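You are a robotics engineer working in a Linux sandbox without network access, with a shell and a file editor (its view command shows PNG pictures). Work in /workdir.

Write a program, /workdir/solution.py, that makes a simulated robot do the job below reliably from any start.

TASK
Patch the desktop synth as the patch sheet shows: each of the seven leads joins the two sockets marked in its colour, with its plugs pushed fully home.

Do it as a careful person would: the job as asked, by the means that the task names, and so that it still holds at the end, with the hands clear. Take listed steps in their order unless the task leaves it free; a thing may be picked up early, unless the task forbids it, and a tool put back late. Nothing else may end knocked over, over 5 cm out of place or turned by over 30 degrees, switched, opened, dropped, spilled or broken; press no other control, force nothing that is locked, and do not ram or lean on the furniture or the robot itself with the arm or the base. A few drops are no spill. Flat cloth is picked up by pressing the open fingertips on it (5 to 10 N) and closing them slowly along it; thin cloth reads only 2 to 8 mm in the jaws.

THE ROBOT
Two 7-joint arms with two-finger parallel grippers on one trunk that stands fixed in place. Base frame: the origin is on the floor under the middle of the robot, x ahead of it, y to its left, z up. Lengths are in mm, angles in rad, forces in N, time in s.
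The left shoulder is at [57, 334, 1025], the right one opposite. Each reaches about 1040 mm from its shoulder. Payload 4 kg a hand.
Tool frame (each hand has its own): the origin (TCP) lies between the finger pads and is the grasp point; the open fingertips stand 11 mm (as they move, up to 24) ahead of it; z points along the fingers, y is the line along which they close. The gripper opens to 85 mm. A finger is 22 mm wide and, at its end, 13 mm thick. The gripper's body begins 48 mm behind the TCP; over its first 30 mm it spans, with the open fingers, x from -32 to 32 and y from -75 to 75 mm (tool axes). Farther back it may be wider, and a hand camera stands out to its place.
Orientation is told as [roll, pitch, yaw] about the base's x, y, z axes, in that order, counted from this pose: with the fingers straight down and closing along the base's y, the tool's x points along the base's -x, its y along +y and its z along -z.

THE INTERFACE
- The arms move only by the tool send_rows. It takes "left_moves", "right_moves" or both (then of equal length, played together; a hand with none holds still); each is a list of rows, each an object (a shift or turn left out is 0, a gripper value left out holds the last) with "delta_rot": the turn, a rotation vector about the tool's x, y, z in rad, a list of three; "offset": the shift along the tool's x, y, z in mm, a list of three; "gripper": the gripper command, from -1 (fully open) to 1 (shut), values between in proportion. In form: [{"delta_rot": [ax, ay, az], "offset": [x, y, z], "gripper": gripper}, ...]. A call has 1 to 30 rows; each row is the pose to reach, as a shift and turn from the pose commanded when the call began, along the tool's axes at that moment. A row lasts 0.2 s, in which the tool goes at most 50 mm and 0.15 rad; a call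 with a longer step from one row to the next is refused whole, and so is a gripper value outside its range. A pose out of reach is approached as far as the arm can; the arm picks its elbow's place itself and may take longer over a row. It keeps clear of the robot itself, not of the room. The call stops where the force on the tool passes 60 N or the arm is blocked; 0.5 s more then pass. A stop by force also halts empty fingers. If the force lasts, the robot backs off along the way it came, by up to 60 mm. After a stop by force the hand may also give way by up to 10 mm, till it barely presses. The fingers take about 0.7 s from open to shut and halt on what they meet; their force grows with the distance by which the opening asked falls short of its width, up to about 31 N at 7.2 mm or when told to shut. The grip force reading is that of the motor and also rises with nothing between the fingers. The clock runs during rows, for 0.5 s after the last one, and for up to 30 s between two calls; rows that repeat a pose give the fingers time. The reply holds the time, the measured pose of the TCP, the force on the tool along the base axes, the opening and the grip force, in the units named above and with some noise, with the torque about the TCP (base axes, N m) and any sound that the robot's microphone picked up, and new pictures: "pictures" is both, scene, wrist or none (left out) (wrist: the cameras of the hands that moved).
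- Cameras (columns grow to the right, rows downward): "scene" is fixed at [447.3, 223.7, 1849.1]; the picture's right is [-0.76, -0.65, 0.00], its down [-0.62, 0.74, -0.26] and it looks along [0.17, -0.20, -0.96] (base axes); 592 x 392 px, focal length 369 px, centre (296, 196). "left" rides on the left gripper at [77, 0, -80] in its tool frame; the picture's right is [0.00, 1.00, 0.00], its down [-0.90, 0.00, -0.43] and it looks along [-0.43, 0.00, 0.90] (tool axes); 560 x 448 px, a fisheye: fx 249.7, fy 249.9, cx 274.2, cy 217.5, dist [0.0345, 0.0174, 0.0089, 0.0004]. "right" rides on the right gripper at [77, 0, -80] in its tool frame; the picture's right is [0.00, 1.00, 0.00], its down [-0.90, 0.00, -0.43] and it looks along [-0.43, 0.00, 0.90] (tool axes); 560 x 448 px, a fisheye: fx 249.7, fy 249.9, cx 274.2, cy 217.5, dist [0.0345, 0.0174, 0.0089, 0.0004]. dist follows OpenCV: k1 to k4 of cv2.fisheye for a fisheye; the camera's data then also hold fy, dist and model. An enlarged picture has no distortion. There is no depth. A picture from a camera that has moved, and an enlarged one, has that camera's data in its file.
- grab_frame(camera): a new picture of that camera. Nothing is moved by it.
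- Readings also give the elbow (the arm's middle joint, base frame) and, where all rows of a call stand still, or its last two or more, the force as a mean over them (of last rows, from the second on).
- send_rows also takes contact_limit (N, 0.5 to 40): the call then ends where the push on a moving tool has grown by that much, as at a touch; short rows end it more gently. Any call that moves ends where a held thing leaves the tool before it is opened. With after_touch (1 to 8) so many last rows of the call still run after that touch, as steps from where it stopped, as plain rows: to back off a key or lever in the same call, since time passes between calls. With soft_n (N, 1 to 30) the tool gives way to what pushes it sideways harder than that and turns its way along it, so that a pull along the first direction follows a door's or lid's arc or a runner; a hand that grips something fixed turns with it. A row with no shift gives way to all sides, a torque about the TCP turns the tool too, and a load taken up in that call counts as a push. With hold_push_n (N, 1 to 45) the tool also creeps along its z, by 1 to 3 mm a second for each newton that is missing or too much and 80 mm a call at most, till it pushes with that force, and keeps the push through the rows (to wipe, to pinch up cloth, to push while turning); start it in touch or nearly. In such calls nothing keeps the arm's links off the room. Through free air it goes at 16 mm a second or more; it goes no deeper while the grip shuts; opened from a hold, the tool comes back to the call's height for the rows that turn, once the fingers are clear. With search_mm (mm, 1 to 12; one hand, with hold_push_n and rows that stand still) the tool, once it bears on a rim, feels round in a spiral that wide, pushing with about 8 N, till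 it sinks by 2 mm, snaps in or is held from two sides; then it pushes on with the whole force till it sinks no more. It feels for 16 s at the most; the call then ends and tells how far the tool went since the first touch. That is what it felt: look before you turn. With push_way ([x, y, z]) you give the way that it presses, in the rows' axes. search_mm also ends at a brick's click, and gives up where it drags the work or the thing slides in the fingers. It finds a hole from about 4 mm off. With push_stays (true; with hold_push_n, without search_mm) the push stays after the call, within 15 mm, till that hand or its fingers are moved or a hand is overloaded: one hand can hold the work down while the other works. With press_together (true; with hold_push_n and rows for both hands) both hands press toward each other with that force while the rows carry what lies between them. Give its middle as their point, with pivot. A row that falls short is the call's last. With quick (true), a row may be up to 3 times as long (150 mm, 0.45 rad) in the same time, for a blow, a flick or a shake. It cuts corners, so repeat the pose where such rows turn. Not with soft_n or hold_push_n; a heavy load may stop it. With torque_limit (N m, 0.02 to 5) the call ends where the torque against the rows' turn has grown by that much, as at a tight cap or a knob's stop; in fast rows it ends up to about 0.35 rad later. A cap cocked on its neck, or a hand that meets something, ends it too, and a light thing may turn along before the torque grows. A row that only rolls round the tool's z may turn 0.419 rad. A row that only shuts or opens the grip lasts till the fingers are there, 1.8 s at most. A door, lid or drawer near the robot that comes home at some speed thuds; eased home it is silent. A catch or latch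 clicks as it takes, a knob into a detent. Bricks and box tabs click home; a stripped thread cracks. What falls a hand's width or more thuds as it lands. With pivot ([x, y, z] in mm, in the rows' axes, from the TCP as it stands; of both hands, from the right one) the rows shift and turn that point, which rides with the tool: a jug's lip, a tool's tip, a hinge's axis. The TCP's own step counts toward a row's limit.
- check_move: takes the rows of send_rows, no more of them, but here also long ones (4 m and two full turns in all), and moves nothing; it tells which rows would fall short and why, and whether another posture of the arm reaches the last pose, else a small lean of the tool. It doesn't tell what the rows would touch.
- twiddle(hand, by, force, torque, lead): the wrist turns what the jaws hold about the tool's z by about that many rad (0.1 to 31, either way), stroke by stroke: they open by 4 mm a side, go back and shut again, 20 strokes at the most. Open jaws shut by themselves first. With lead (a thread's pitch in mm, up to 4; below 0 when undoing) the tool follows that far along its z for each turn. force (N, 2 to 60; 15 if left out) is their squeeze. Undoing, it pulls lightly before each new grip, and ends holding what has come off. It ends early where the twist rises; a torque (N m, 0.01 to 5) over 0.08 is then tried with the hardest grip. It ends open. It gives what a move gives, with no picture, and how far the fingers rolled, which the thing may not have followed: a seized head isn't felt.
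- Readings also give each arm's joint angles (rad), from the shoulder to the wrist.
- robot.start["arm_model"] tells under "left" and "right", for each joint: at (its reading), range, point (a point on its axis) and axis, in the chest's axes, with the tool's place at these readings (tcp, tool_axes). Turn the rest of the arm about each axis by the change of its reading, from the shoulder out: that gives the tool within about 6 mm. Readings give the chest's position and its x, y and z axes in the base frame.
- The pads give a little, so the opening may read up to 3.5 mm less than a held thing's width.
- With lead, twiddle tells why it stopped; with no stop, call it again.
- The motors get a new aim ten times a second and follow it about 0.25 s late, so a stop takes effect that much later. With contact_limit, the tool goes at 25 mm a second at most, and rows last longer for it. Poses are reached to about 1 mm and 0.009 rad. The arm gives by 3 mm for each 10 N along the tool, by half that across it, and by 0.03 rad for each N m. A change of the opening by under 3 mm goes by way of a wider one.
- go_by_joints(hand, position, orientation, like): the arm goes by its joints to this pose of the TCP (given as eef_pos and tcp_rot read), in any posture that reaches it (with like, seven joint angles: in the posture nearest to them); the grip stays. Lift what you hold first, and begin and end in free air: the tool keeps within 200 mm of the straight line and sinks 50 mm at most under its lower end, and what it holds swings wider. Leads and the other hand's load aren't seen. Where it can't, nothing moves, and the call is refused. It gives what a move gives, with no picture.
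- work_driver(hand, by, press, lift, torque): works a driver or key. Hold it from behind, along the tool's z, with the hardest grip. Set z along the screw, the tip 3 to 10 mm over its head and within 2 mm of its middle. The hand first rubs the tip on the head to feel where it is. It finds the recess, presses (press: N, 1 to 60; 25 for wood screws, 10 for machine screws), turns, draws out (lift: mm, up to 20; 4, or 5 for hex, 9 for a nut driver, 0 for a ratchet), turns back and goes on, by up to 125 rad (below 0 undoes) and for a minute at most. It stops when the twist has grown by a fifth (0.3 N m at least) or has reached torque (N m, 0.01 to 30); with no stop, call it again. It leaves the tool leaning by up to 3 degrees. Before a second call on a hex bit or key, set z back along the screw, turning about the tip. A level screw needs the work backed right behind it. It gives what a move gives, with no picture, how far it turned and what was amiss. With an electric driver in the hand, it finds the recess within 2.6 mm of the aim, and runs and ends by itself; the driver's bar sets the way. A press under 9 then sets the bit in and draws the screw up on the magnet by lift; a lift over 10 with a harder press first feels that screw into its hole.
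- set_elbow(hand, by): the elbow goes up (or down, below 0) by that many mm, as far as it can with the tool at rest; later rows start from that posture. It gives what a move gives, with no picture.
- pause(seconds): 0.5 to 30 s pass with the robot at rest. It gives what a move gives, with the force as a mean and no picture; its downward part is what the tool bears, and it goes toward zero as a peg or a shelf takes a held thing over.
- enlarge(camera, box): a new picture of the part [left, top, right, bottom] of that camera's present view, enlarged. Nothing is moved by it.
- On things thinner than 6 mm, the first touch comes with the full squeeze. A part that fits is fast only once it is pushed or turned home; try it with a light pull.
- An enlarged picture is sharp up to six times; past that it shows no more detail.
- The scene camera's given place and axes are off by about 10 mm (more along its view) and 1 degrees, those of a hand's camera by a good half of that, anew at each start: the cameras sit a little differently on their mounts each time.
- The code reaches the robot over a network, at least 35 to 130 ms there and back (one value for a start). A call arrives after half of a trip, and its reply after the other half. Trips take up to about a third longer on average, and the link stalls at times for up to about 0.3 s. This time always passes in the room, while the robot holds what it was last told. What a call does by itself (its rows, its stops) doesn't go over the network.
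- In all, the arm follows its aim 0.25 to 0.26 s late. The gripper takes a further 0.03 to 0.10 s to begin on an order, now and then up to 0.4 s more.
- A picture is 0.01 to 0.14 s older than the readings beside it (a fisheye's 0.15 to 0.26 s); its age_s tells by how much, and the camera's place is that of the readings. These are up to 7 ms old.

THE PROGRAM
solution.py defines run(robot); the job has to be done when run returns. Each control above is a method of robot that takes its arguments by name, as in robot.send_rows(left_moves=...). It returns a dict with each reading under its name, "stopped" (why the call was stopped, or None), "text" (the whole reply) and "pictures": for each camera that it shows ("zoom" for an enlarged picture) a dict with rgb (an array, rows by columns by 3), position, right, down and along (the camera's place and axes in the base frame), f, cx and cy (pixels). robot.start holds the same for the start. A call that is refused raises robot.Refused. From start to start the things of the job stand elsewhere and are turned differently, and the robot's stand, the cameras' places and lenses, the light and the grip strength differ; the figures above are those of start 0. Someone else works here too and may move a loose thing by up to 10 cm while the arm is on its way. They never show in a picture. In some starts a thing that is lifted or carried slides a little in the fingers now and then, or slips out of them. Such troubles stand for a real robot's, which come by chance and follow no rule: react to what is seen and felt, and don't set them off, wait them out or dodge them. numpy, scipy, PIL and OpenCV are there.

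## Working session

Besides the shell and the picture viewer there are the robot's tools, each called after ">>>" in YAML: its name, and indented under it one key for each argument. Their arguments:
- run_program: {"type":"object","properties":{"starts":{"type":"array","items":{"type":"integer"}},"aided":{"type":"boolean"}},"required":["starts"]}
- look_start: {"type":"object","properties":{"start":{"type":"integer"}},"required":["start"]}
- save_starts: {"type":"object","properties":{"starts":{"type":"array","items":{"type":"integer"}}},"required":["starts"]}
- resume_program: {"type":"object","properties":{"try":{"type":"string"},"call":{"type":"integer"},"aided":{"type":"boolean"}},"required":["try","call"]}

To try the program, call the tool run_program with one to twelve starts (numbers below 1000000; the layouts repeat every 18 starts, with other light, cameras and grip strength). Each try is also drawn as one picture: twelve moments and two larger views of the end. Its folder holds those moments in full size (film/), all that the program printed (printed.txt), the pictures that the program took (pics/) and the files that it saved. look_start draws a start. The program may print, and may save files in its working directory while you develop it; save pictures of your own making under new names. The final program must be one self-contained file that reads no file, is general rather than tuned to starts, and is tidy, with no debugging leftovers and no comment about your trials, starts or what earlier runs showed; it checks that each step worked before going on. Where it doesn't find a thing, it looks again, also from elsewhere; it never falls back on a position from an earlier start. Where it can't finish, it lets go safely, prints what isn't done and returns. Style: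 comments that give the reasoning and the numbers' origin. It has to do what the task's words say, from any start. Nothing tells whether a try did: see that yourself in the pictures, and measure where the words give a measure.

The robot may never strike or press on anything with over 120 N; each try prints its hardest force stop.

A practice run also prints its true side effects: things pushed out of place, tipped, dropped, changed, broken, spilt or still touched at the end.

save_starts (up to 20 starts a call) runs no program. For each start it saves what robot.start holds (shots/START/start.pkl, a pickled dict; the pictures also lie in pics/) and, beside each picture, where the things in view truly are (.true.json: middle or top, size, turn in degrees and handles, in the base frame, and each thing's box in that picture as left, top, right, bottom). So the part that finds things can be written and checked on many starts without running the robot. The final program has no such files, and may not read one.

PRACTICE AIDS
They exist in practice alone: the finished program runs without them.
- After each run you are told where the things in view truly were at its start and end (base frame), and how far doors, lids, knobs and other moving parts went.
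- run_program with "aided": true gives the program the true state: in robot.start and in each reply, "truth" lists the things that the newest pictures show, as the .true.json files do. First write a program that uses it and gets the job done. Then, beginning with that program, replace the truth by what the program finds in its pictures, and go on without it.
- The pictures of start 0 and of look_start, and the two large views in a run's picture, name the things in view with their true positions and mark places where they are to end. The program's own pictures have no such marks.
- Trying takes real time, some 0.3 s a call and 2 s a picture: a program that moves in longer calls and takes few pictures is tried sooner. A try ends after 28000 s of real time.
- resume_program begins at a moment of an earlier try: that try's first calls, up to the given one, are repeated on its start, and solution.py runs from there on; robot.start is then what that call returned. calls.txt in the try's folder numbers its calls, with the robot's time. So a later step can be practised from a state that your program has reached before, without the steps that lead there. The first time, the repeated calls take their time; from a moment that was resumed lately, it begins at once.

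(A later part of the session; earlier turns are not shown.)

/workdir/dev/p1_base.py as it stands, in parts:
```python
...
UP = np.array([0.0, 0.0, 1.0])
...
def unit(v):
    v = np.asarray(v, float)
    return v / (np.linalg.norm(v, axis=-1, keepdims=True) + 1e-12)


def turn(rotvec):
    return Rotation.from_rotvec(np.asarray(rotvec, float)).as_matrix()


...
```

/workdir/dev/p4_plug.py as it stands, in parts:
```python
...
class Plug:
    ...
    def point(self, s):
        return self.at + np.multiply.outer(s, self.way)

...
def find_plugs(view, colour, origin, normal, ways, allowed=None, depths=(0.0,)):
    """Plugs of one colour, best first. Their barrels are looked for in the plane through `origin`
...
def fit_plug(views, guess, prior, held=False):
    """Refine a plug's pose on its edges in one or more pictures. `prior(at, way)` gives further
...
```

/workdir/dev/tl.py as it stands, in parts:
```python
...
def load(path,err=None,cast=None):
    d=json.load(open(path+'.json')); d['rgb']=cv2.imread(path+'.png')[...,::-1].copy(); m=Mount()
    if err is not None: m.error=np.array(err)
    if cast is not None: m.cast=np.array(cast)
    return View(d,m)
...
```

```bash
cd /workdir/dev; cat p7_job.py dbg.py e6.py b.sh tl.py pl.py
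```

```text
# --------------------------------------------------------------------------- the job

# The closed pads reach from 14 mm behind the TCP to 23.5 mm ahead of it.
PAD_AT = np.array([0.0, 0.0, 15.0])        # where an upright plug's axis crosses the pads
PAD_ON = -26.0                             # that place on the plug: the fingertips end 14 mm above the socket
PICK_HEIGHT = 25.0                         # TCP over the desk: the fingertips stay 1.5 mm clear of it
BARREL_WIDTHS = (12.0, 15.3)               # readings with nothing but a barrel in the jaws
HANG_HEIGHT = 60.0                         # shoulder of a dangling plug over the desk: the pin clears other leads
CARRY_HEIGHT = 130.0                       # shoulder over the sockets: the pin passes over the arches
LANE = -103.0                              # the free strip in front of the synth, from the grid's middle


class Patcher(Survey):
    """Plugs lie with their pins toward the robot, and no grasp on the desk holds them so that they can
    be stood upright over the synth. So one hand lifts a lead, the other takes the plug that dangles,
    the first lets go and takes its own plug anew as it dangles, and both plug in one after the other."""

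    def __init__(self, robot):
        super().__init__(robot)
        self.held = {}                     # hand: its plug in the tool frame
        self.flat = set()                  # hands that hold a plug as it lay on the desk
        self.seated = {}                   # socket: colour

    # ---- what the hands hold

    def has_barrel(self, h):
        return BARREL_WIDTHS[0] < self.opening(h) < BARREL_WIDTHS[1]

    def close_on(self, h, plug):
        self.grip(h, 0)
        if not self.has_barrel(h):
            raise Trouble(f"the {h} jaws closed to {self.opening(h)} mm, not on a barrel")
        p, R = self.poses[h]
        local = plug.moved(R.T, -R.T @ p)
        self.held[h] = Plug(local.at * [1, 0, 1], local.way * [1, 0, 1])     # the pads centre it

    def let_go(self, h, opening):
        self.grip(h, opening)
        self.held.pop(h, None)
        self.flat.discard(h)

    def plug_in_hand(self, h):
        p, R = self.poses[h]
        return self.held[h].moved(R, p)

    def holding(self, h, at, heading, tilt=0.0):
        """The pose that puts the held plug's shoulder at `at`, upright or with its tail tilted ahead."""
        local = self.held[h]
        R = tool_axes(np.degrees(np.arctan2(local.way[0], local.way[2])) - tilt, heading)
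        R = R @ swing(local.way, unit(local.way * [1, 0, 1]))
        return at - R @ local.at, R

    def in_lane(self, y, height):
        x0, y0, _, yaw = self.room.synth
        return np.array([x0 + LANE - np.clip(y - y0, -190, 190) * np.tan(yaw), y, self.room.desk + height])

    # ---- picking a lead up

    def crowding(self, view, plug):
        """How much of other leads, or of its own cable, lies where the fingers would close."""
        s, t = np.meshgrid(np.arange(-33, -6, 1.5), np.r_[-32:-9:1.5, 10:33:1.5])
        places = plug.point(s) + t[..., None] * np.cross(UP, plug.way) - 4 * UP
        taken = view.sample(sum(colour_map(view, colour) for colour in COLOURS), places)
        return float(np.mean(taken * np.where(abs(t) < 20, 1.5, 0.6)))

    def pick_pose(self, plug, roll):
        tail = np.degrees(np.arctan2(-plug.way[1], -plug.way[0]))
        return np.r_[plug.point(-20)[:2], self.room.desk + PICK_HEIGHT], tool_axes(0, tail, roll)

    def best_grasp(self, view, plugs, avoid):
        options = []
        for plug, h, roll in itertools.product(plugs, HANDS, (0, 180)):
            p, R = self.pick_pose(plug, roll)
            cost, q = self.posture(h, p + 80 * UP, R, other=(), stay=0.01)
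            if cost < UNFIT:
                low = self.arms[h].track(q[None], p, R)[-1]
                parts = (cost, self.burden(h, low, (), hand_gap=-12)[0], 25 * self.crowding(view, plug), 3 * (1 - plug.score),
                         roll / 400, max(0, -SIDE[h] * (p[1] - self.room.synth[1])) / 150,
                         3 * sum(np.linalg.norm(p - place) < 15 for place in avoid))
                log('   grasp', P3(p), h, roll, P3(parts, 2))
                options.append((sum(parts), len(options), h, plug, roll, q))
        if not options or min(options)[0] >= UNFIT:
            raise Trouble("no plug of the lead can be grasped where it lies")
        return min(options)[2:]

    def see_lying(self, colour):
        """A fresh look at a lead on the desk; if it is not where it was last seen, the desk is searched."""
        y0 = self.room.synth[1]
        spots = [("right", 600, y0 - 100), ("left", 600, y0 + 130), ("left", 670, y0 + 380),
                 ("right", 670, max(y0 - 350, self.room.walls[0] + 190)), ("left", 700, y0 + 620)]
        last = self.lying[colour][0].at[1] if self.lying.get(colour) else y0
        spots.sort(key=lambda spot: abs(spot[2] - last))
        for spot in [None] + spots:
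            if spot:
                self.lying[colour] = []
                self.scan(*spot, [colour])
            if self.lying.get(colour):
                middle = np.mean([plug.point(-30) for plug in self.lying[colour]], axis=0)
                h = "left" if middle[1] > y0 - 20 else "right"
                self.rest(OTHER[h])
                self.grip(h, 85) if self.opening(h) < 60 else None
                if self.view_from(h, middle, 260, (5, 15), (20, 35, 50), above=0.25):
                    view = self.look(h, corners(middle, 115, 115, 0))
                    self.lying[colour] = self.plugs_on_desk(view, colour)
                    if self.lying[colour]:
                        return view
        raise Trouble(f"the {colour} lead was not found")

    def pick(self, colour, avoid):
        """Take one plug from the desk, from straight above, and lift the lead till the other dangles."""
        view = self.see_lying(colour)
        h, plug, roll, q = self.best_grasp(view, self.lying[colour], avoid)
        p, R = self.pick_pose(plug, roll)
        self.rest(OTHER[h])
        self.jump(h, p + 80 * UP, R, q)
        self.grip(h, 36)                   # narrow enough to pass the plug that lies 44 mm beside it
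        view = self.look(h, corners(plug.point(-25), 60, 60, 0))
        near = [other for other in self.plugs_on_desk(view, colour)
                if np.linalg.norm(other.point(-20) - plug.point(-20)) < 20 and abs(other.way @ plug.way) > 0.9]
        if not near:
            raise Trouble(f"the {colour} plug is no longer where it was")
        plug = near[0]
        if plug.way @ self.lying[colour][0].way < 0 and plug.way @ R[:, 0] * (90 - roll) < 0:
            roll = 180 - roll
        p, R = self.pick_pose(plug, roll)
        avoid.append(p)
        self.place(h, p + 22 * UP, R, within=1.5)
        self.shift(h, p, R, contact_limit=8)
        try:
            if self.poses[h][0][2] > p[2] + 5:
                raise Trouble(f"the {h} fingers met something beside the {colour} plug")
            self.close_on(h, plug)
        except Trouble:
            self.grip(h, 36)
            self.shift(h, p + 90 * UP)
            raise
        self.flat.add(h)
        self.roll = roll
        self.travel({h: (p + 110 * UP, R)}, speed=80)

    # ---- from hand to hand

    def hang_pose(self, h, y):
        """A pose from which the lead's free plug dangles over the lane at y. The cable leaves the
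        held plug's tail and droops; how far out and how far down was measured in pictures."""
        heading = -SIDE[h] * 75
        spot = self.in_lane(y, HANG_HEIGHT)
        if h in self.flat:
            return spot - 78 * level(np.radians(heading)) + 270 * UP, tool_axes(10, heading, self.roll)
        return self.holding(h, spot - 90 * level(np.radians(heading)) + 195 * UP, heading, tilt=25)

    def bring_to_lane(self, h, y):
        here = self.poses[h][0][1]
        stop = np.clip(here - SIDE[h] * 40, self.room.walls[0] + 240, 520)
        for place in ([stop, y] if abs(stop - y) > 60 else [y]):
            p, R = self.hang_pose(h, place)
            if self.swivel_for(h, p, R) < 12:
                self.travel({h: (p, R)}, speed=100)
            else:
                self.jump(h, p, R)

    def see_hanging(self, h, colour, guess, margin):
        view = self.look(h, guess.box(margin))
        origin = guess.point(-20)
        normal = unit((origin - view.at) * [1, 1, 0])
        ways = [turn(angle * normal) @ -UP for angle in np.radians([-24, -12, 0, 12, 24])]
        found = find_plugs(view, colour, origin, normal, ways, depths=np.linspace(-1, 1, 7) * 1.3 * margin,
                           allowed=lambda places: np.linalg.norm(places - origin, axis=1) < 1.7 * margin + 20)
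        fits = [fit_plug([view], plug, lambda at, way: way[:2] / 0.06) for plug in found[:3]]
        log('  hanging', h, P3(guess.at), [(P3(f.at), P3(f.way), round(float(p.score), 2), round(float(f.score), 2)) for p, f in zip(found, fits)])
        scores = [plug.score + fit.score for plug, fit in zip(found, fits)]
        return fits[np.argmax(scores)] if found and max(scores) > 1.15 else None

    def take(self, h, colour, y, lean):
        """Grasp the dangling plug with the fingers leaning, and the camera below them."""
        plug = Plug(self.in_lane(y, HANG_HEIGHT), -UP)
        self.grip(h, 85) if self.opening(h) < 80 else None
        for inward, back, margin in ((22, 125, 55), (38, 135, 60), (15, 170, 90)):
            R = tool_axes(lean, self.heading(h, plug.at, inward))
            self.jump(h, plug.point(PAD_ON) - back * R[:, 2], R)
            self.wait(1.5)                 # the swing dies down
            seen = self.see_hanging(h, colour, plug, margin)
            if seen:
                break
        else:
            raise Trouble(f"no {colour} plug is seen dangling")
        for short in (32, 12):
            plug = seen
            self.travel({h: (plug.point(PAD_ON) - R @ (PAD_AT + [-0.5 * short, 0, short]), R)}, opening=56)
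            seen = self.see_hanging(h, colour, plug, 20)
            if not seen:
                raise Trouble(f"the dangling {colour} plug went out of sight")
            if np.linalg.norm(seen.at - plug.at) < 8:
                break
        # Keep the angle between fingers and plug, whichever way the plug leans.
        local = R.T @ seen.way
        R = R @ turn([0, np.clip(np.arctan2(local[0], local[2]) - np.radians(lean), -0.12, 0.12) * 0.7, 0])
        self.place(h, seen.point(PAD_ON) - R @ PAD_AT, R, within=1.5)
        self.close_on(h, seen)

    def release_to_dangle(self, h, y):
        """Bring the plug to where it will hang from the other hand, so that it swings little, and open."""
        other = OTHER[h]
        heading = self.heading(h, self.in_lane(y, 0), 25)
        R = tool_axes(35, heading, self.roll if h in self.flat else 0)
        p = self.in_lane(y, HANG_HEIGHT + 45) - 15 * level(np.radians(heading)) - 18 * R[:, 2]
        self.travel({h: (p, R), other: self.hang_pose(other, y)}, speed=90)
        self.let_go(h, 85)
        self.shift(h, p - 60 * R[:, 2])

    # ---- plugging in

    def plan_socket(self, h, socket):
        """(lean, heading) for a socket. Steep fingers clear the plugs in front best; far sockets need more lean."""
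        options = []
        for lean, inward in itertools.product((34, 37, 40, 43, 46), (15, 22, 30, 40)):
            heading = self.heading(h, socket, inward)
            R = tool_axes(lean, heading)
            p = socket - PAD_ON * UP - R @ PAD_AT
            cost = max(self.posture(h, p + [8, -SIDE[h] * 5, z], R, other=(), stay=0)[0] for z in (0, CARRY_HEIGHT - 20))
            options.append((cost + 0.04 * (lean - 34) + 0.01 * abs(-SIDE[h] * heading - 40), lean, heading))
        if min(options)[0] >= UNFIT:
            raise Trouble(f"the {h} hand cannot reach the socket at {socket.round()}")
        return min(options)[1:]

    def measure_in_hand(self, h, colour, view):
        """The plug may have slid or swivelled between the pads; it can only lie in their middle plane."""
        p, R = view.tool_pose()
        old = self.held[h]
        pivot = old.point(PAD_ON)
        ways = turn(np.radians(np.arange(-18, 19, 3.0))[:, None] * [0, 1, 0]) @ old.way
        tries = [(pivot + (slide - 20 - PAD_ON) * way + side * np.cross([0, 1, 0], way), way,
                  (slide / 40) ** 2 + (side / 20) ** 2 + 2 * (1 - way @ old.way))
                 for way in ways for slide in np.arange(-14, 14.1, 1) for side in (-4, -2, 0, 2, 4)]
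        middles, ways, changes = map(np.array, zip(*tries))
        best = np.argmax(pattern_scores(view, colour, middles @ R.T + p, ways @ R.T) - changes)

        def prior(at, way):
            at, way = R.T @ (at - p), R.T @ way
            return np.r_[(at - old.at * [1, 0, 1]) / [4, 0.8, 4], (way - old.way * [1, 0, 1]) / [0.05, 0.01, 0.05]]

        fits = [fit_plug([view], start.moved(R, p), prior, held=True)
                for start in (old, Plug(middles[best] + 20 * ways[best], ways[best]))]
        fit = max(fits, key=lambda plug: plug.score)
        self.held[h] = fit.moved(R.T, -R.T @ p)
        log('  in hand', h, P3(old.at), P3(old.way), '->', [(P3(k.at), P3(k.way), round(float(k.score), 2)) for k in (f.moved(R.T, -R.T @ p) for f in fits)], P3(fit.misses, 2))

    def socket_offset(self, view, socket):
        """Where this picture has the nearby rings, against the survey."""
        sockets = self.sockets()
        near = [k for k in range(16) if k not in self.seated and np.linalg.norm(sockets[k] - socket) < 65]
        seen = ring_pixels(view, sockets[near])
        offsets = [view.on_level(uv, socket[2]) - sockets[near[k]] for k, uv in seen.items()]
        log('  rings', [P3(o[:2]) for o in offsets])
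        return np.median(offsets, axis=0) if offsets else np.zeros(3)

    def seated_height(self, view, colour, socket):
        """(how far a plug's shoulder stands over this socket, how well a plug matches there)."""
        tries = np.array([[x, y, z] for z in np.arange(-4, 28, 0.5) for x in (-1, 0, 1) for y in (-1, 0, 1)], float)
        scores = pattern_scores(view, colour, socket + tries + 20 * UP, np.tile(-UP, (len(tries), 1)))
        best = scores > scores.max() - 0.02
        guess = Plug(socket + tries[best].mean(0), -UP)
        fit = fit_plug([view], guess, lambda at, way: np.r_[(at - socket)[:2] / 0.5, way[:2] / 0.005], held=True)
        log('  seated?', colour, P3(guess.at - socket), P3(fit.at - socket), round(float(scores.max()), 2), round(float(fit.score), 2))
        return fit.at[2] - socket[2], scores.max()

    def push(self, h, newtons, rows, **options):
        way = self.poses[h][1].T @ -UP
        return self.note(self.robot.send_rows(**{h + "_moves": [{}] * rows}, hold_push_n=newtons,
                                              push_way=way.tolist(), **options))

    def insert(self, h, colour, k, heading):
        socket = self.sockets()[k]
        self.travel({h: self.holding(h, socket + (TIP + 22) * UP, heading)}, speed=70)
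        view = self.look(h, np.vstack([self.plug_in_hand(h).box(12), corners(socket, 30, 45, 0)]))
        self.measure_in_hand(h, colour, view)
        if OTHER[h] in self.held: self.look(OTHER[h], self.plug_in_hand(h).box(14))  # log
        offset = self.socket_offset(view, socket)
        ahead = level(np.radians(heading))
        aim = socket + offset - 0.6 * ahead * (offset @ ahead)
        p, R = self.holding(h, aim + (TIP + 3) * UP, heading)
        self.place(h, p, R, within=0.6, speed=40)
        self.shift(h, p - 17 * UP, R, contact_limit=7)
        log('  entered', P3(self.plug_in_hand(h).at - socket), P3(self.force(h)))
        if self.plug_in_hand(h).point(TIP)[2] > socket[2] - 6:
            self.push(h, 15, 3, search_mm=5)
        self.push(h, 24, 12)
        log('  pushed', h, colour, P3(self.plug_in_hand(h).at - socket), P3(self.force(h)), 'aim', P3(aim - socket), 'heading', round(heading))
        self.let_go(h, 28)
        p, R = self.poses[h]
        self.shift(h, p - 45 * R[:, 2], contact_limit=8)
        self.seated_height(self.look(h, Plug(socket, -UP).box(16)), colour, socket)
        self.seated[k] = colour
        self.travel({h: (p - 120 * R[:, 2] + 20 * UP, R)}, speed=70)

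    def plug_in(self, colour, sockets, plans):
        spots = {h: self.sockets()[k] for h, k in sockets.items()}
        first = "left" if spots["left"][1] + spots["right"][1] < 0 else "right"
        second = OTHER[first]
        over = {first: spots[first] + (CARRY_HEIGHT - 20) * UP}
        over[second] = over[first] + [-15, SIDE[second] * 118, 0]
        lane = np.mean([self.plug_in_hand(h).at for h in HANDS], axis=0)
        self.travel({h: self.holding(h, self.in_lane(lane[1] + SIDE[h] * 62, PANEL_HEIGHT + CARRY_HEIGHT), plans[h][1])
                     for h in HANDS}, speed=90)
        self.travel({h: self.holding(h, over[h], plans[h][1]) for h in HANDS}, speed=90)
        self.insert(first, colour, sockets[first], plans[first][1])
        self.rest(first)
        self.travel({second: self.holding(second, spots[second] + (CARRY_HEIGHT - 25) * UP, plans[second][1])}, speed=70)
        self.insert(second, colour, sockets[second], plans[second][1])

    def patch_lead(self, colour):
        places = self.sockets()
        sockets = dict(zip(HANDS, sorted(self.patch[colour], key=lambda k: -places[k][1])))
        plans = {h: self.plan_socket(h, places[k]) for h, k in sockets.items()}
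        y = np.clip(places[self.patch[colour], 1].mean(), -120, 120)
        log('LEAD', colour, sockets, plans, 't', self.state['time'])
        self.pick(colour, [])
        (h,) = self.held
        self.bring_to_lane(h, y)
        self.take(OTHER[h], colour, y, plans[OTHER[h]][0])
        self.release_to_dangle(h, y)
        self.take(h, colour, y, plans[h][0])
        self.plug_in(colour, sockets, plans)




# ======================= dev only =======================
import pickle as _pk, time as _tm, traceback as _tb
np.set_printoptions(suppress=True, linewidth=220, precision=1)
_LOG = open('log.txt', 'w')
def log(*a):
    print(*a, file=_LOG); _LOG.flush()
class Spy:
    def __init__(s, robot):
        s.r = robot; s.start = robot.start; s.Refused = robot.Refused; s.n = 0; s.calls = []
    def __getattr__(s, name):
        f = getattr(s.r, name)
        def call(**kw):
            s.n += 1
            try: r = f(**kw)
            except s.Refused as e:
                log('#%d %s REFUSED %s' % (s.n, name, e)); raise
            s.calls.append((s.n, name, kw, {k: v for k, v in r.items() if k != 'pictures'}))
            hs = [h for h in HANDS if h + '_moves' in kw or kw.get('hand') == h]
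            opt = {k: v for k, v in kw.items() if not k.endswith('_moves') and k not in ('position', 'orientation', 'like', 'hand')}
            line = '#%d %s t=%s %s' % (s.n, name, r.get('time', ''), opt or '')
            for h in hs:
                if h + '_eef_pos' in r:
                    line += ' | %s %s F%s w%s q%s e%s' % (h[0], r[h + '_eef_pos'], r[h + '_wrist_force'], r[h + '_width'], [round(a, 2) for a in r[h + '_joint angles']], [int(a) for a in r[h + '_elbow']])
            known = ('time', 'left', 'right', 'chest')
            extra = [l for l in r.get('text', '').split('\n') if not l.startswith(known) and name not in ('enlarge', 'grab_frame')]
            if name == 'check_move': extra = [r['text']]
            log(line, *extra)
            return r
        return call
def P3(v, n=1): return np.round(np.asarray(v, float), n if np.abs(v).max() > 1.5 else 3).tolist()
def run(robot):
    b = Patcher(Spy(robot))
    try:
        b.survey()
        log('synth', b.room.synth.round(3).tolist(), round(b.misfit, 2), 'wall', b.room.walls[0], b.patch)
        log('mounts', [(m.error.round(2).tolist(), m.cast.round(3).tolist()) for m in b.mounts.values()])
        log('lying', {c: len(p) for c, p in b.lying.items()})
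        for c in ('yellow', 'white', 'green', 'red', 'blue', 'purple', 'orange'):
            b.patch_lead(c)
        for h in HANDS: b.rest(h)
    except Exception: log(_tb.format_exc())
    for h in HANDS: b.frame(h)
    b.robot.enlarge(camera='scene', box=[150, 60, 450, 300])
    _pk.dump(b.robot.calls, open('calls.pkl', 'wb'))
#!/bin/bash
cd /workdir/dev; cat p1_base.py p2_arm.py p3_view.py p4_plug.py p4b_sheet.py p5_move.py p6_survey.py "$@" > ../solution.py; python -m py_compile ../solution.py
import json,pickle,sys,glob,time,os
for f in ('p1_base','p2_arm','p3_view','p4_plug','p4b_sheet'):
    if os.path.exists(f'/workdir/dev/{f}.py'): exec(open(f'/workdir/dev/{f}.py').read())
np.set_printoptions(suppress=True,linewidth=200,precision=2)
def load(path,err=None,cast=None):
    d=json.load(open(path+'.json')); d['rgb']=cv2.imread(path+'.png')[...,::-1].copy(); m=Mount()
    if err is not None: m.error=np.array(err)
    if cast is not None: m.cast=np.array(cast)
    return View(d,m)
def show(name,im): cv2.imwrite(f'/workdir/v/{name}.png',np.clip(im,0,255).astype(np.uint8)[...,::-1] if im.ndim==3 else np.clip(im,0,255).astype(np.uint8))
def tri(vs,uvs):
    rs=[(v.at,v.rays(uv)) for v,uv in zip(vs,uvs)]
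    M=sum(np.eye(3)-np.outer(d,d) for o,d in rs); b=sum((np.eye(3)-np.outer(d,d))@o for o,d in rs); return np.linalg.solve(M,b)
def draw(view,plugs,sc=1,label=True):
    im=cv2.resize(view.rgb,None,fx=sc,fy=sc,interpolation=cv2.INTER_CUBIC); im=(255*(im/255.)**.8).astype(np.uint8)
    for p in plugs:
        pts,_=plug_edges(view.at,p.at,p.way)
        for u in ((view.project(pts.reshape(-1,3))+.5)*sc-.5)[::1 if sc>1 else 2]:
            if 0<=u[0]<im.shape[1]-1 and 0<=u[1]<im.shape[0]-1: im[int(round(u[1])),int(round(u[0]))]=(0,255,255)
        u=(view.project(p.point(TIP))*sc).astype(int)
        if label: cv2.putText(im,'%.2f'%p.score,(int(u[0])-15,int(u[1])-3),0,.45,(255,255,255),1)
    return im
# list pictures of a run with their call numbers
import sys,glob,re
d=sys.argv[1]; L=[l for l in open(d+'/log.txt') if re.match(r'#\d+ (enlarge|grab_frame)',l)]
F=[f for f in sorted(glob.glob(d+'/pics/*.png')) if '/000_' not in f]
print(' '.join('%s=%s(%s)'%(l.split()[0],f.split('/')[-1][:3],re.search(r"'camera': '(.)",l).group(1)) for l,f in zip(L,F)))
```

```bash
cd /workdir; python dev/pl.py runs/008_start3; python dev/pl.py runs/008_start12; cat dev/mont.py
```

```text
#4=007(r) #6=009(r) #7=010(r) #9=013(r) #11=015(r) #13=018(r) #16=022(l) #17=023(l) #19=025(l) #21=028(l) #23=030(l) #26=034(r) #28=037(r) #29=038(r) #31=040(r) #32=041(r) #35=045(l) #37=048(l) #39=050(l) #42=054(l) #50=064(r) #52=066(r) #56=071(l) #57=072(r) #58=073(s)
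#2=003(r) #4=005(r) #5=006(r) #7=009(r) #9=011(r) #11=014(r) #15=020(l) #16=021(l) #18=023(l) #20=026(l) #22=028(l) #25=032(r) #27=035(r) #28=036(r) #30=038(r) #31=039(r) #34=043(l) #36=046(l) #38=048(l) #41=052(l) #49=062(r) #51=064(r) #59=074(l) #61=076(l) #63=078(l) #69=086(r) #70=087(l) #78=096(r) #83=102(l) #92=113(l) #97=119(r) #100=123(r) #110=134(l) #112=137(l) #120=146(r) #122=148(r) #129=156(r) #130=157(l) #137=165(r) #142=171(l) #150=179(l) #155=185(r) #158=188(r) #168=199(l) #170=202(l) #178=210(r) #180=212(r) #187=220(r) #188=221(l) #196=230(r) #201=235(l) #208=243(l) #212=247(l) #215=250(l) #225=261(r) #227=263(r) #230=266(l) #231=267(r) #232=268(s)
import sys,cv2,numpy as np
# mont.py out cols scale files...
out,cols,sc=sys.argv[1],int(sys.argv[2]),float(sys.argv[3])
ims=[]
for f in sys.argv[4:]:
    i=cv2.imread(f); i=cv2.resize(i,None,fx=sc,fy=sc,interpolation=cv2.INTER_AREA if sc<1 else cv2.INTER_CUBIC)
    i=np.clip(255*(i/255.)**0.8,0,255).astype(np.uint8)
    cv2.putText(i,f.split('/')[-1][:-4],(3,14),0,0.5,(0,255,255),1); ims.append(i)
H=max(i.shape[0] for i in ims); W=max(i.shape[1] for i in ims)
rows=(len(ims)+cols-1)//cols
o=np.zeros((rows*H,cols*W,3),np.uint8)
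for k,i in enumerate(ims): o[k//cols*H:k//cols*H+i.shape[0],k%cols*W:k%cols*W+i.shape[1]]=i
cv2.imwrite(out,o)
```

```bash
cd /workdir; python dev/mont.py v/a.png 3 0.9 runs/008_start3/pics/064*.png runs/008_start3/pics/066*.png runs/008_start3/pics/072*.png runs/008_start12/pics/261*.png runs/008_start12/pics/263*.png runs/008_start12/pics/267*.png
```

```text
(no output)
```

View /workdir/v/a.png

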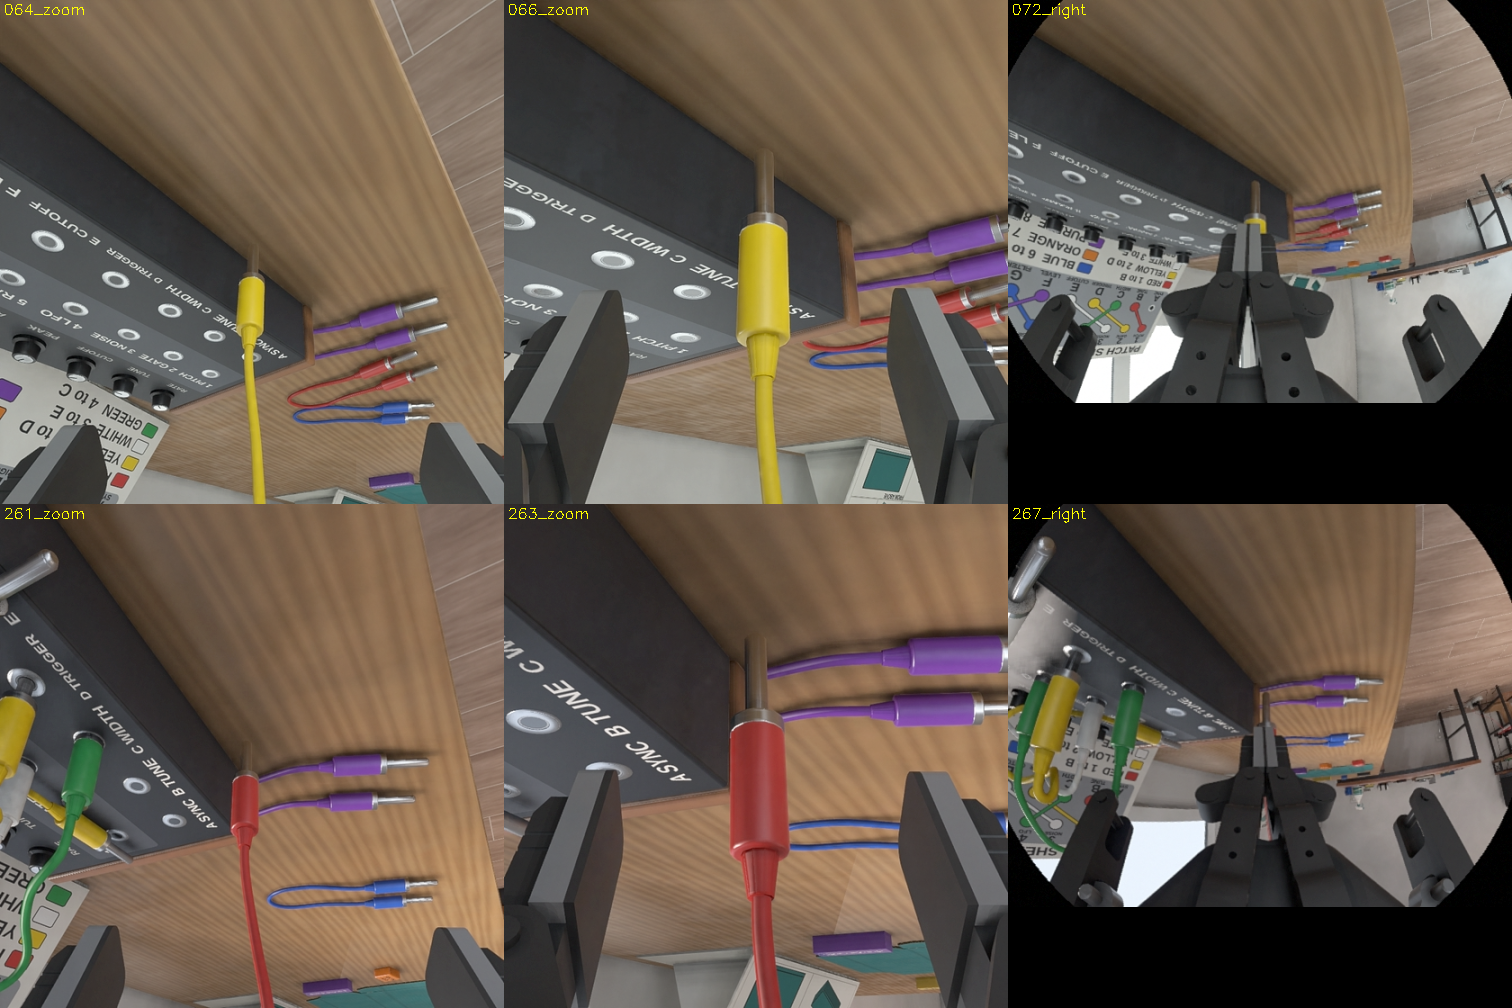

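```bash
cd /workdir; python - <<'E'
import pickle
C=pickle.load(open('runs/008_start3/calls.pkl','rb'))
d={n:(name,kw) for n,name,kw,r in C}
src='''
import numpy as np, json
L=open('log.txt','w')
D=%r
def tr(r,tag):
    t=[(x.get('name'),x.get('middle'),x.get('turn')) for x in r.get('truth',[]) if 'yellow' in str(x.get('name'))]
    print(tag,r.get('time'),t,file=L); L.flush()
def run(robot):
    for k in range(8):
        r=robot.enlarge(camera='right',box=[158,48,371,305]); tr(r,'far')
        if k==0: print(json.dumps(r.get('truth'))[:1500],file=L)
        import time; time.sleep(0.12)
    for n in (51,53,54):
        r=robot.send_rows(**D[n]); print(n,r['time'],r['right_eef_pos'],file=L)
        for k in range(4):
            tr(robot.enlarge(camera='right',box=[170,100,380,447]),n); time.sleep(0.15)
        tr(robot.enlarge(camera='scene',box=[230,110,350,200]),n)
    robot.grab_frame(camera='left')
    r=robot.send_rows(right_moves=[{'gripper':0.4}]); tr(robot.enlarge(camera='right',box=[170,100,380,447]),'half')
    r=robot.send_rows(right_moves=[{'gripper':1}]); tr(robot.enlarge(camera='right',box=[170,100,380,447]),'shut'); print(r['right_width'],file=L)
''' % {n:d[n][1] for n in (51,53,54)}
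open('solution.py','w').write(src)
E
sed -n 48,56p runs/008_start3/calls.txt | cut -c1-150
```

```text
48 107.9 s go_by_joints
49 109.9 s pause
50 110.0 s enlarge
51 111.7 s send_rows
52 111.8 s enlarge
53 113.2 s send_rows
54 113.9 s send_rows
55 115.1 s send_rows
56 115.2 s grab_frame
```

>>> resume_program:
  try: "008_start3"
  call: 49
  aided: true

```text
start 3: the program ran to its end; ended at 119 s after 31 calls; force stops 0; side effects: synth yellow lead a is still touched; synth yellow lead is still touched; picture: runs/009_start3/film.png
truly, at the start (base frame, mm): red synth lead middle [725.0, 284.0, 743.0]; red synth plug middle [632.0, 248.0, 747.0], turned -101.0 degrees; red synth plug middle [625.0, 291.0, 747.0], turned 112.0 degrees; yellow synth lead middle [581.0, -10.0, 743.0]; yellow synth plug middle [548.0, 84.0, 747.0], turned 172.0 degrees; yellow synth plug middle [592.0, 89.0, 747.0], turned 66.0 degrees; white synth lead middle [716.0, -326.0, 747.0]; white synth plug middle [628.0, -363.0, 747.0], turned -67.0 degrees; white synth plug middle [623.0, -322.0, 749.0], turned -74.0 degrees; green synth lead middle [654.0, -250.0, 744.0]; green synth plug middle [571.0, -237.0, 747.0], turned -102.0 degrees; green synth plug middle [572.0, -193.0, 747.0], turned 95.0 degrees; blue synth lead middle [755.0, 350.0, 743.0]; blue synth plug middle [658.0, 373.0, 747.0], turned -136.0 degrees; blue synth plug middle [677.0, 412.0, 747.0], turned 82.0 degrees; orange synth lead middle [674.0, -441.0, 743.0]
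truly, at the end (base frame, mm): red synth lead middle [725.0, 284.0, 743.0]; red synth plug middle [632.0, 248.0, 747.0], turned -101.0 degrees; red synth plug middle [625.0, 291.0, 747.0], turned 112.0 degrees; yellow synth lead middle [597.0, 12.0, 961.0]; yellow synth plug middle [578.0, 90.0, 1050.0], turned -68.0 degrees; yellow synth plug middle [624.0, 26.0, 808.0], turned 130.0 degrees; white synth lead middle [716.0, -326.0, 747.0]; white synth plug middle [628.0, -363.0, 747.0], turned -67.0 degrees; white synth plug middle [623.0, -322.0, 749.0], turned -74.0 degrees; green synth lead middle [654.0, -250.0, 744.0]; blue synth lead middle [755.0, 350.0, 743.0]; blue synth plug middle [658.0, 373.0, 747.0], turned -136.0 degrees; blue synth plug middle [677.0, 412.0, 747.0], turned 82.0 degrees; orange synth lead middle [674.0, -441.0, 743.0]; orange synth plug middle [579.0, -481.0, 747.0], turned -100.0 degrees; orange synth plug middle [577.0, -437.0, 747.0], turned -84.0 degrees
```

```bash
cd /workdir; cut -c1-700 runs/009_start3/log.txt; ls runs/009_start3/pics | grep png | tr '\n' ' '
```

```text
far None [('yellow synth lead', None, None), ('yellow synth plug', None, None), ('yellow synth plug', None, None)]
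[{"name": "red synth lead", "centre": [725.0, 284.0, 743.0], "corners": [[767.0, 306.0, 742.0], [661.0, 297.0, 747.0], [667.0, 253.0, 747.0], [771.0, 270.0, 742.0]], "top_z": 747.0}, {"name": "red synth plug", "centre": [632.0, 248.0, 747.0], "size": [14.0, 14.0, 76.0], "yaw": -101.0, "tilt": 90, "foot_top_z": [740.0, 754.0]}, {"name": "red synth plug", "centre": [625.0, 291.0, 747.0], "size": [14.0, 14.0, 76.0], "yaw": 112.0, "tilt": 90, "foot_top_z": [740.0, 754.0]}, {"name": "yellow synth lead", "centre": [592.0, 1.0, 964.0], "corners": [[587.0, 55.0, 1056.0], [580.0, -20.0, 959.0], [611.0, 0.0, 852.0], [587.0, 55.0, 1056.0]], "top_z": 1056.0}, {"name": "yellow synth plug", "centre": [578
far None [('yellow synth lead', None, None), ('yellow synth plug', None, None), ('yellow synth plug', None, None)]
far None [('yellow synth lead', None, None), ('yellow synth plug', None, None), ('yellow synth plug', None, None)]
far None [('yellow synth lead', None, None), ('yellow synth plug', None, None), ('yellow synth plug', None, None)]
far None [('yellow synth lead', None, None), ('yellow synth plug', None, None), ('yellow synth plug', None, None)]
far None [('yellow synth lead', None, None), ('yellow synth plug', None, None), ('yellow synth plug', None, None)]
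far None [('yellow synth lead', None, None), ('yellow synth plug', None, None), ('yellow synth plug', None, None)]
far None [('yellow synth lead', None, None), ('yellow synth plug', None, None), ('yellow synth plug', None, None)]
51 112.0 [592.2, -28.5, 860.4]
51 None [('yellow synth lead', None, None), ('yellow synth plug', None, None), ('yellow synth plug', None, None)]
51 None [('yellow synth lead', None, None), ('yellow synth plug', None, None), ('yellow synth plug', None, None)]
51 None [('yellow synth lead', None, None), ('yellow synth plug', None, None), ('yellow synth plug', None, None)]
51 None [('yellow synth lead', None, None), ('yellow synth plug', None, None), ('yellow synth plug', None, None)]
51 None [('yellow synth lead', None, None), ('yellow synth plug', None, None), ('yellow synth plug', None, None)]
53 114.1 [607.7, -5.1, 838.2]
53 None [('yellow synth lead', None, None), ('yellow synth plug', None, None), ('yellow synth plug', None, None)]
53 None [('yellow synth lead', None, None), ('yellow synth plug', None, None), ('yellow synth plug', None, None)]
53 None [('yellow synth lead', None, None), ('yellow synth plug', None, None), ('yellow synth plug', None, None)]
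53 None [('yellow synth lead', None, None), ('yellow synth plug', None, None), ('yellow synth plug', None, None)]
53 None [('yellow synth lead', None, None), ('yellow synth plug', None, None), ('yellow synth plug', None, None)]
54 115.8 [608.0, -4.0, 839.5]
54 None [('yellow synth lead', None, None), ('yellow synth plug', None, None), ('yellow synth plug', None, None)]
54 None [('yellow synth lead', None, None), ('yellow synth plug', None, None), ('yellow synth plug', None, None)]
54 None [('yellow synth lead', None, None), ('yellow synth plug', None, None), ('yellow synth plug', None, None)]
54 None [('yellow synth lead', None, None), ('yellow synth plug', None, None), ('yellow synth plug', None, None)]
54 None [('yellow synth lead', None, None), ('yellow synth plug', None, None), ('yellow synth plug', None, None)]
half None [('yellow synth lead', None, None), ('yellow synth plug', None, None), ('yellow synth plug', None, None)]
shut None [('yellow synth lead', None, None), ('yellow synth plug', None, None), ('yellow synth plug', None, None)]
0.1
065_zoom.png 066_zoom.png 067_zoom.png 068_zoom.png 069_zoom.png 070_zoom.png 071_zoom.png 072_zoom.png 074_zoom.png 075_zoom.png 076_zoom.png 077_zoom.png 079_zoom.png 081_zoom.png 082_zoom.png 083_zoom.png 084_zoom.png 085_zoom.png 087_zoom.png 088_zoom.png 089_zoom.png 090_zoom.png 091_zoom.png 092_left.png 094_zoom.png 097_zoom.png 
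```

```bash
cd /workdir; P=runs/009_start3/pics; python dev/mont.py v/a.png 6 0.55 $P/065*g $P/067*g $P/069*g $P/071*g $P/074*g $P/077*g $P/081*g $P/084*g $P/087*g $P/090*g $P/094*g $P/097*g; cat > dev/t14.py <<'E'
exec(open('/workdir/dev/tl.py').read())
for n in (65,66,67,68,69,70,71,72,74,75,76,77,81,82,83,84,87,88,89,90,94):
    v=load('/workdir/runs/009_start3/pics/%03d_zoom'%n,[2.4, 0.14, 6.96, 0.07, 0.2, 0.04],[0.01,0.07])
    origin=np.array([613,3,822.]); margin=25
    normal = unit((origin - v.at) * [1, 1, 0])
    ways = [turn(angle * normal) @ -UP for angle in np.radians([-24, -12, 0, 12, 24])]
    found = find_plugs(v, 'yellow', origin, normal, ways, depths=np.linspace(-1, 1, 7) * 1.3 * margin, allowed=lambda places: np.linalg.norm(places - origin, axis=1) < 1.7 * margin + 20)
    f=fit_plug([v],found[0],lambda at,way: way[:2]/0.06)
    print(n,f.at,f.way,round(f.score,2), f.point(-26))
E
python dev/t14.py
```

```text
65 [615.39   4.92 801.42] [ 0.08  0.1  -0.99] 0.91 [613.4    2.27 827.21]
66 [615.33   4.86 801.49] [ 0.08  0.1  -0.99] 0.87 [613.33   2.16 827.28]
67 [615.34   4.86 801.49] [ 0.08  0.1  -0.99] 0.87 [613.35   2.18 827.27]
68 [615.32   4.86 801.52] [ 0.08  0.1  -0.99] 0.91 [613.32   2.17 827.3 ]
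69 [615.35   4.88 801.47] [ 0.08  0.1  -0.99] 0.87 [613.36   2.2  827.26]
70 [615.32   4.85 801.5 ] [ 0.08  0.1  -0.99] 0.88 [613.34   2.16 827.28]
71 [615.35   4.87 801.5 ] [ 0.08  0.1  -0.99] 0.91 [613.34   2.19 827.28]
72 [615.29   4.81 801.56] [ 0.08  0.1  -0.99] 0.88 [613.29   2.11 827.34]
74 [615.72   4.61 801.33] [ 0.03  0.03 -1.  ] 0.9 [615.07   3.71 827.3 ]
75 [615.     4.69 800.57] [ 0.  0. -1.] 0.86 [614.98   4.68 826.57]
76 [615.18   4.88 800.24] [-0. -0. -1.] 0.88 [615.2    4.93 826.24]
77 [615.2    4.89 800.4 ] [ 0.01  0.01 -1.  ] 0.89 [615.06   4.73 826.4 ]
81 [625.12  29.24 797.89] [ 0.09  0.14 -0.99] 0.87 [622.88  25.59 823.54]
82 [620.29  17.08 795.53] [ 0.  0. -1.] 0.9 [620.18  17.   821.53]
83 [626.31  17.89 796.48] [ 0.09  0.07 -0.99] 0.91 [624.07  16.   822.32]
84 [630.71  23.87 798.46] [ 0.12  0.11 -0.99] 0.87 [627.63  20.97 824.11]
87 [624.98  21.58 797.64] [ 0.07  0.09 -0.99] 0.93 [623.06  19.31 823.47]
88 [624.17  26.09 798.25] [ 0.07  0.11 -0.99] 0.92 [622.29  23.11 824.01]
89 [626.3   27.69 799.03] [ 0.09  0.12 -0.99] 0.89 [624.02  24.45 824.72]
90 [625.81  22.55 798.07] [ 0.08  0.09 -0.99] 0.93 [623.76  20.15 823.87]
94 [624.73  24.05 797.8 ] [ 0.07  0.1  -0.99] 0.84 [622.86  21.34 823.59]
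```

View /workdir/v/a.png

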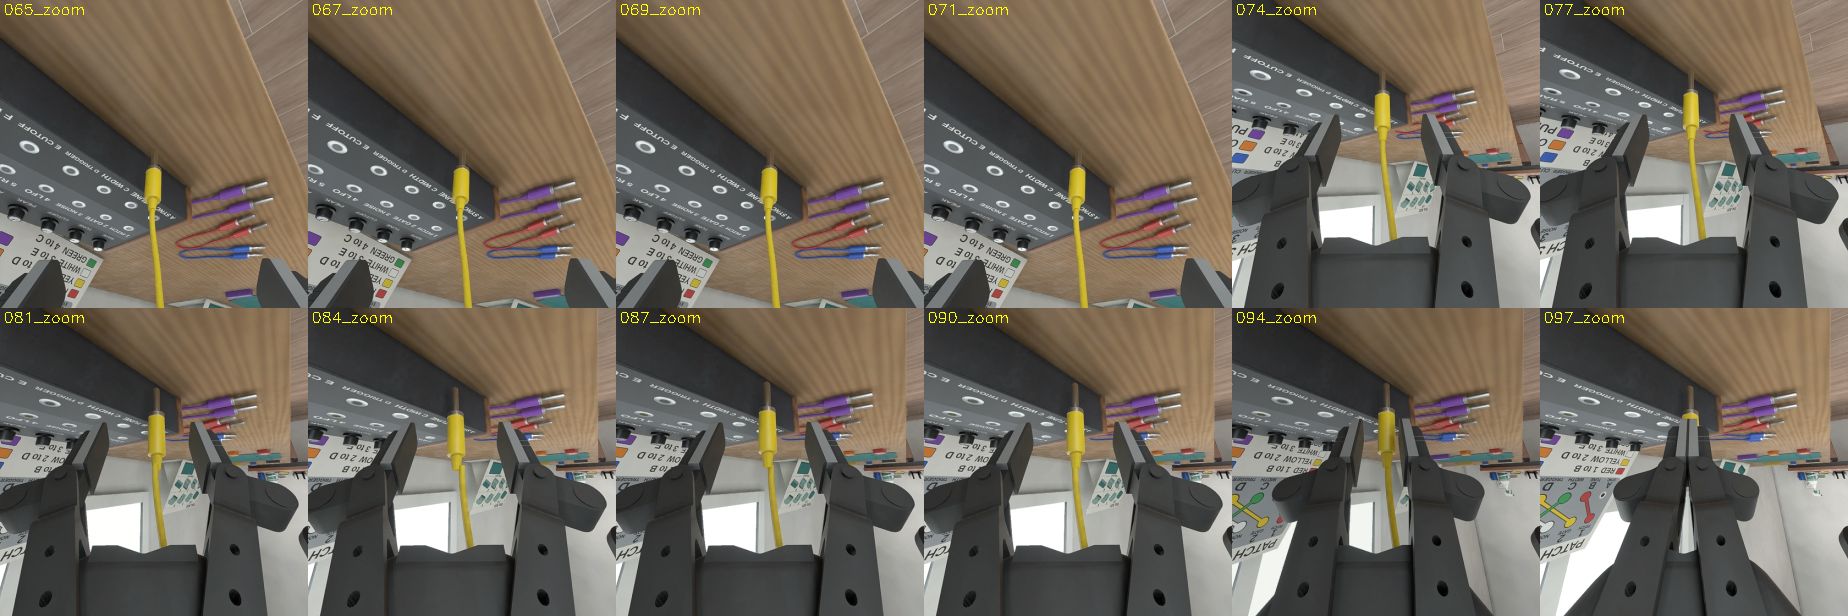

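```bash
cd /workdir; P=runs/009_start3/pics; python dev/mont.py v/a.png 3 1 $P/079*g $P/091*g $P/092*g; grep -h "hanging" runs/00[78]*/log.txt | cut -c1-200
```

```text
  hanging right [602.9, 62.4, 798.5] [([620.2, 59.9, 799.8], [0.098, 0.128, -0.987], 1.0, 0.77)]
  hanging right [620.2, 59.9, 799.8] [([621.5, 61.2, 799.7], [0.094, 0.121, -0.988], 1.0, 0.89)]
  hanging left [602.9, 62.4, 798.5] [([607.3, 36.1, 815.4], [0.009, 0.025, -1.0], 0.93, 0.97)]
  hanging left [607.3, 36.1, 815.4] [([597.4, 38.6, 812.6], [-0.002, -0.009, -1.0], 1.0, 0.73)]
  hanging left [597.4, 38.6, 812.6] [([602.0, 32.9, 815.2], [0.223, -0.255, -0.941], 1.0, 0.67)]
  hanging left [599.0, 22.6, 798.5] [([586.4, 31.6, 798.2], [-0.013, -0.111, -0.994], 0.8, 0.75), ([548.2, -85.1, 864.6], [0.267, 0.312, -0.912], 0.52, 0.43), ([602.0, 85.7, 841.8], [-0.248, -0.114, -
  hanging left [586.4, 31.6, 798.2] [([587.7, 30.6, 799.3], [-0.083, -0.039, -0.996], 0.67, 0.86), ([542.0, 45.4, 831.6], [0.197, -0.011, -0.98], 0.53, 0.29), ([592.9, 54.1, 808.3], [-0.027, -0.498, -
  hanging right [599.0, 22.6, 798.5] [([599.4, 38.0, 793.9], [-0.092, 0.049, -0.995], 1.0, 0.75), ([715.8, 16.4, 846.3], [-0.488, 0.286, -0.825], 0.56, 0.67), ([641.3, -69.9, 879.1], [-0.347, -0.681, 
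  hanging right [599.4, 38.0, 793.9] [([599.2, 39.8, 792.1], [-0.046, 0.117, -0.992], 1.0, 0.74), ([620.0, 11.9, 803.0], [-0.555, 0.025, -0.831], 0.4, 0.3)]
  hanging left [600.9, 42.5, 798.5] [([590.9, 50.2, 799.7], [-0.078, -0.058, -0.995], 1.0, 0.77)]
  hanging left [590.9, 50.2, 799.7] [([592.1, 49.0, 798.5], [-0.097, -0.024, -0.995], 1.0, 0.82)]
  hanging right [600.9, 42.5, 798.5] [([598.0, 56.7, 799.4], [-0.075, 0.057, -0.996], 1.0, 0.83)]
  hanging right [598.0, 56.7, 799.4] [([598.6, 57.5, 800.3], [-0.11, 0.004, -0.994], 1.0, 0.81)]
  hanging right [608.5, 120.0, 798.5] [([624.9, 123.5, 797.8], [0.061, 0.1, -0.993], 1.0, 0.71)]
  hanging right [624.9, 123.5, 797.8] [([626.0, 124.3, 797.1], [0.084, 0.152, -0.985], 1.0, 0.68)]
  hanging right [603.7, 5.3, 799.6] [([611.0, -0.1, 805.5], [-0.112, -0.119, -0.987], 1.0, 0.68)]
  hanging right [611.0, -0.1, 805.5] [([615.4, 5.6, 802.0], [0.06, 0.088, -0.994], 1.0, 0.83)]
```

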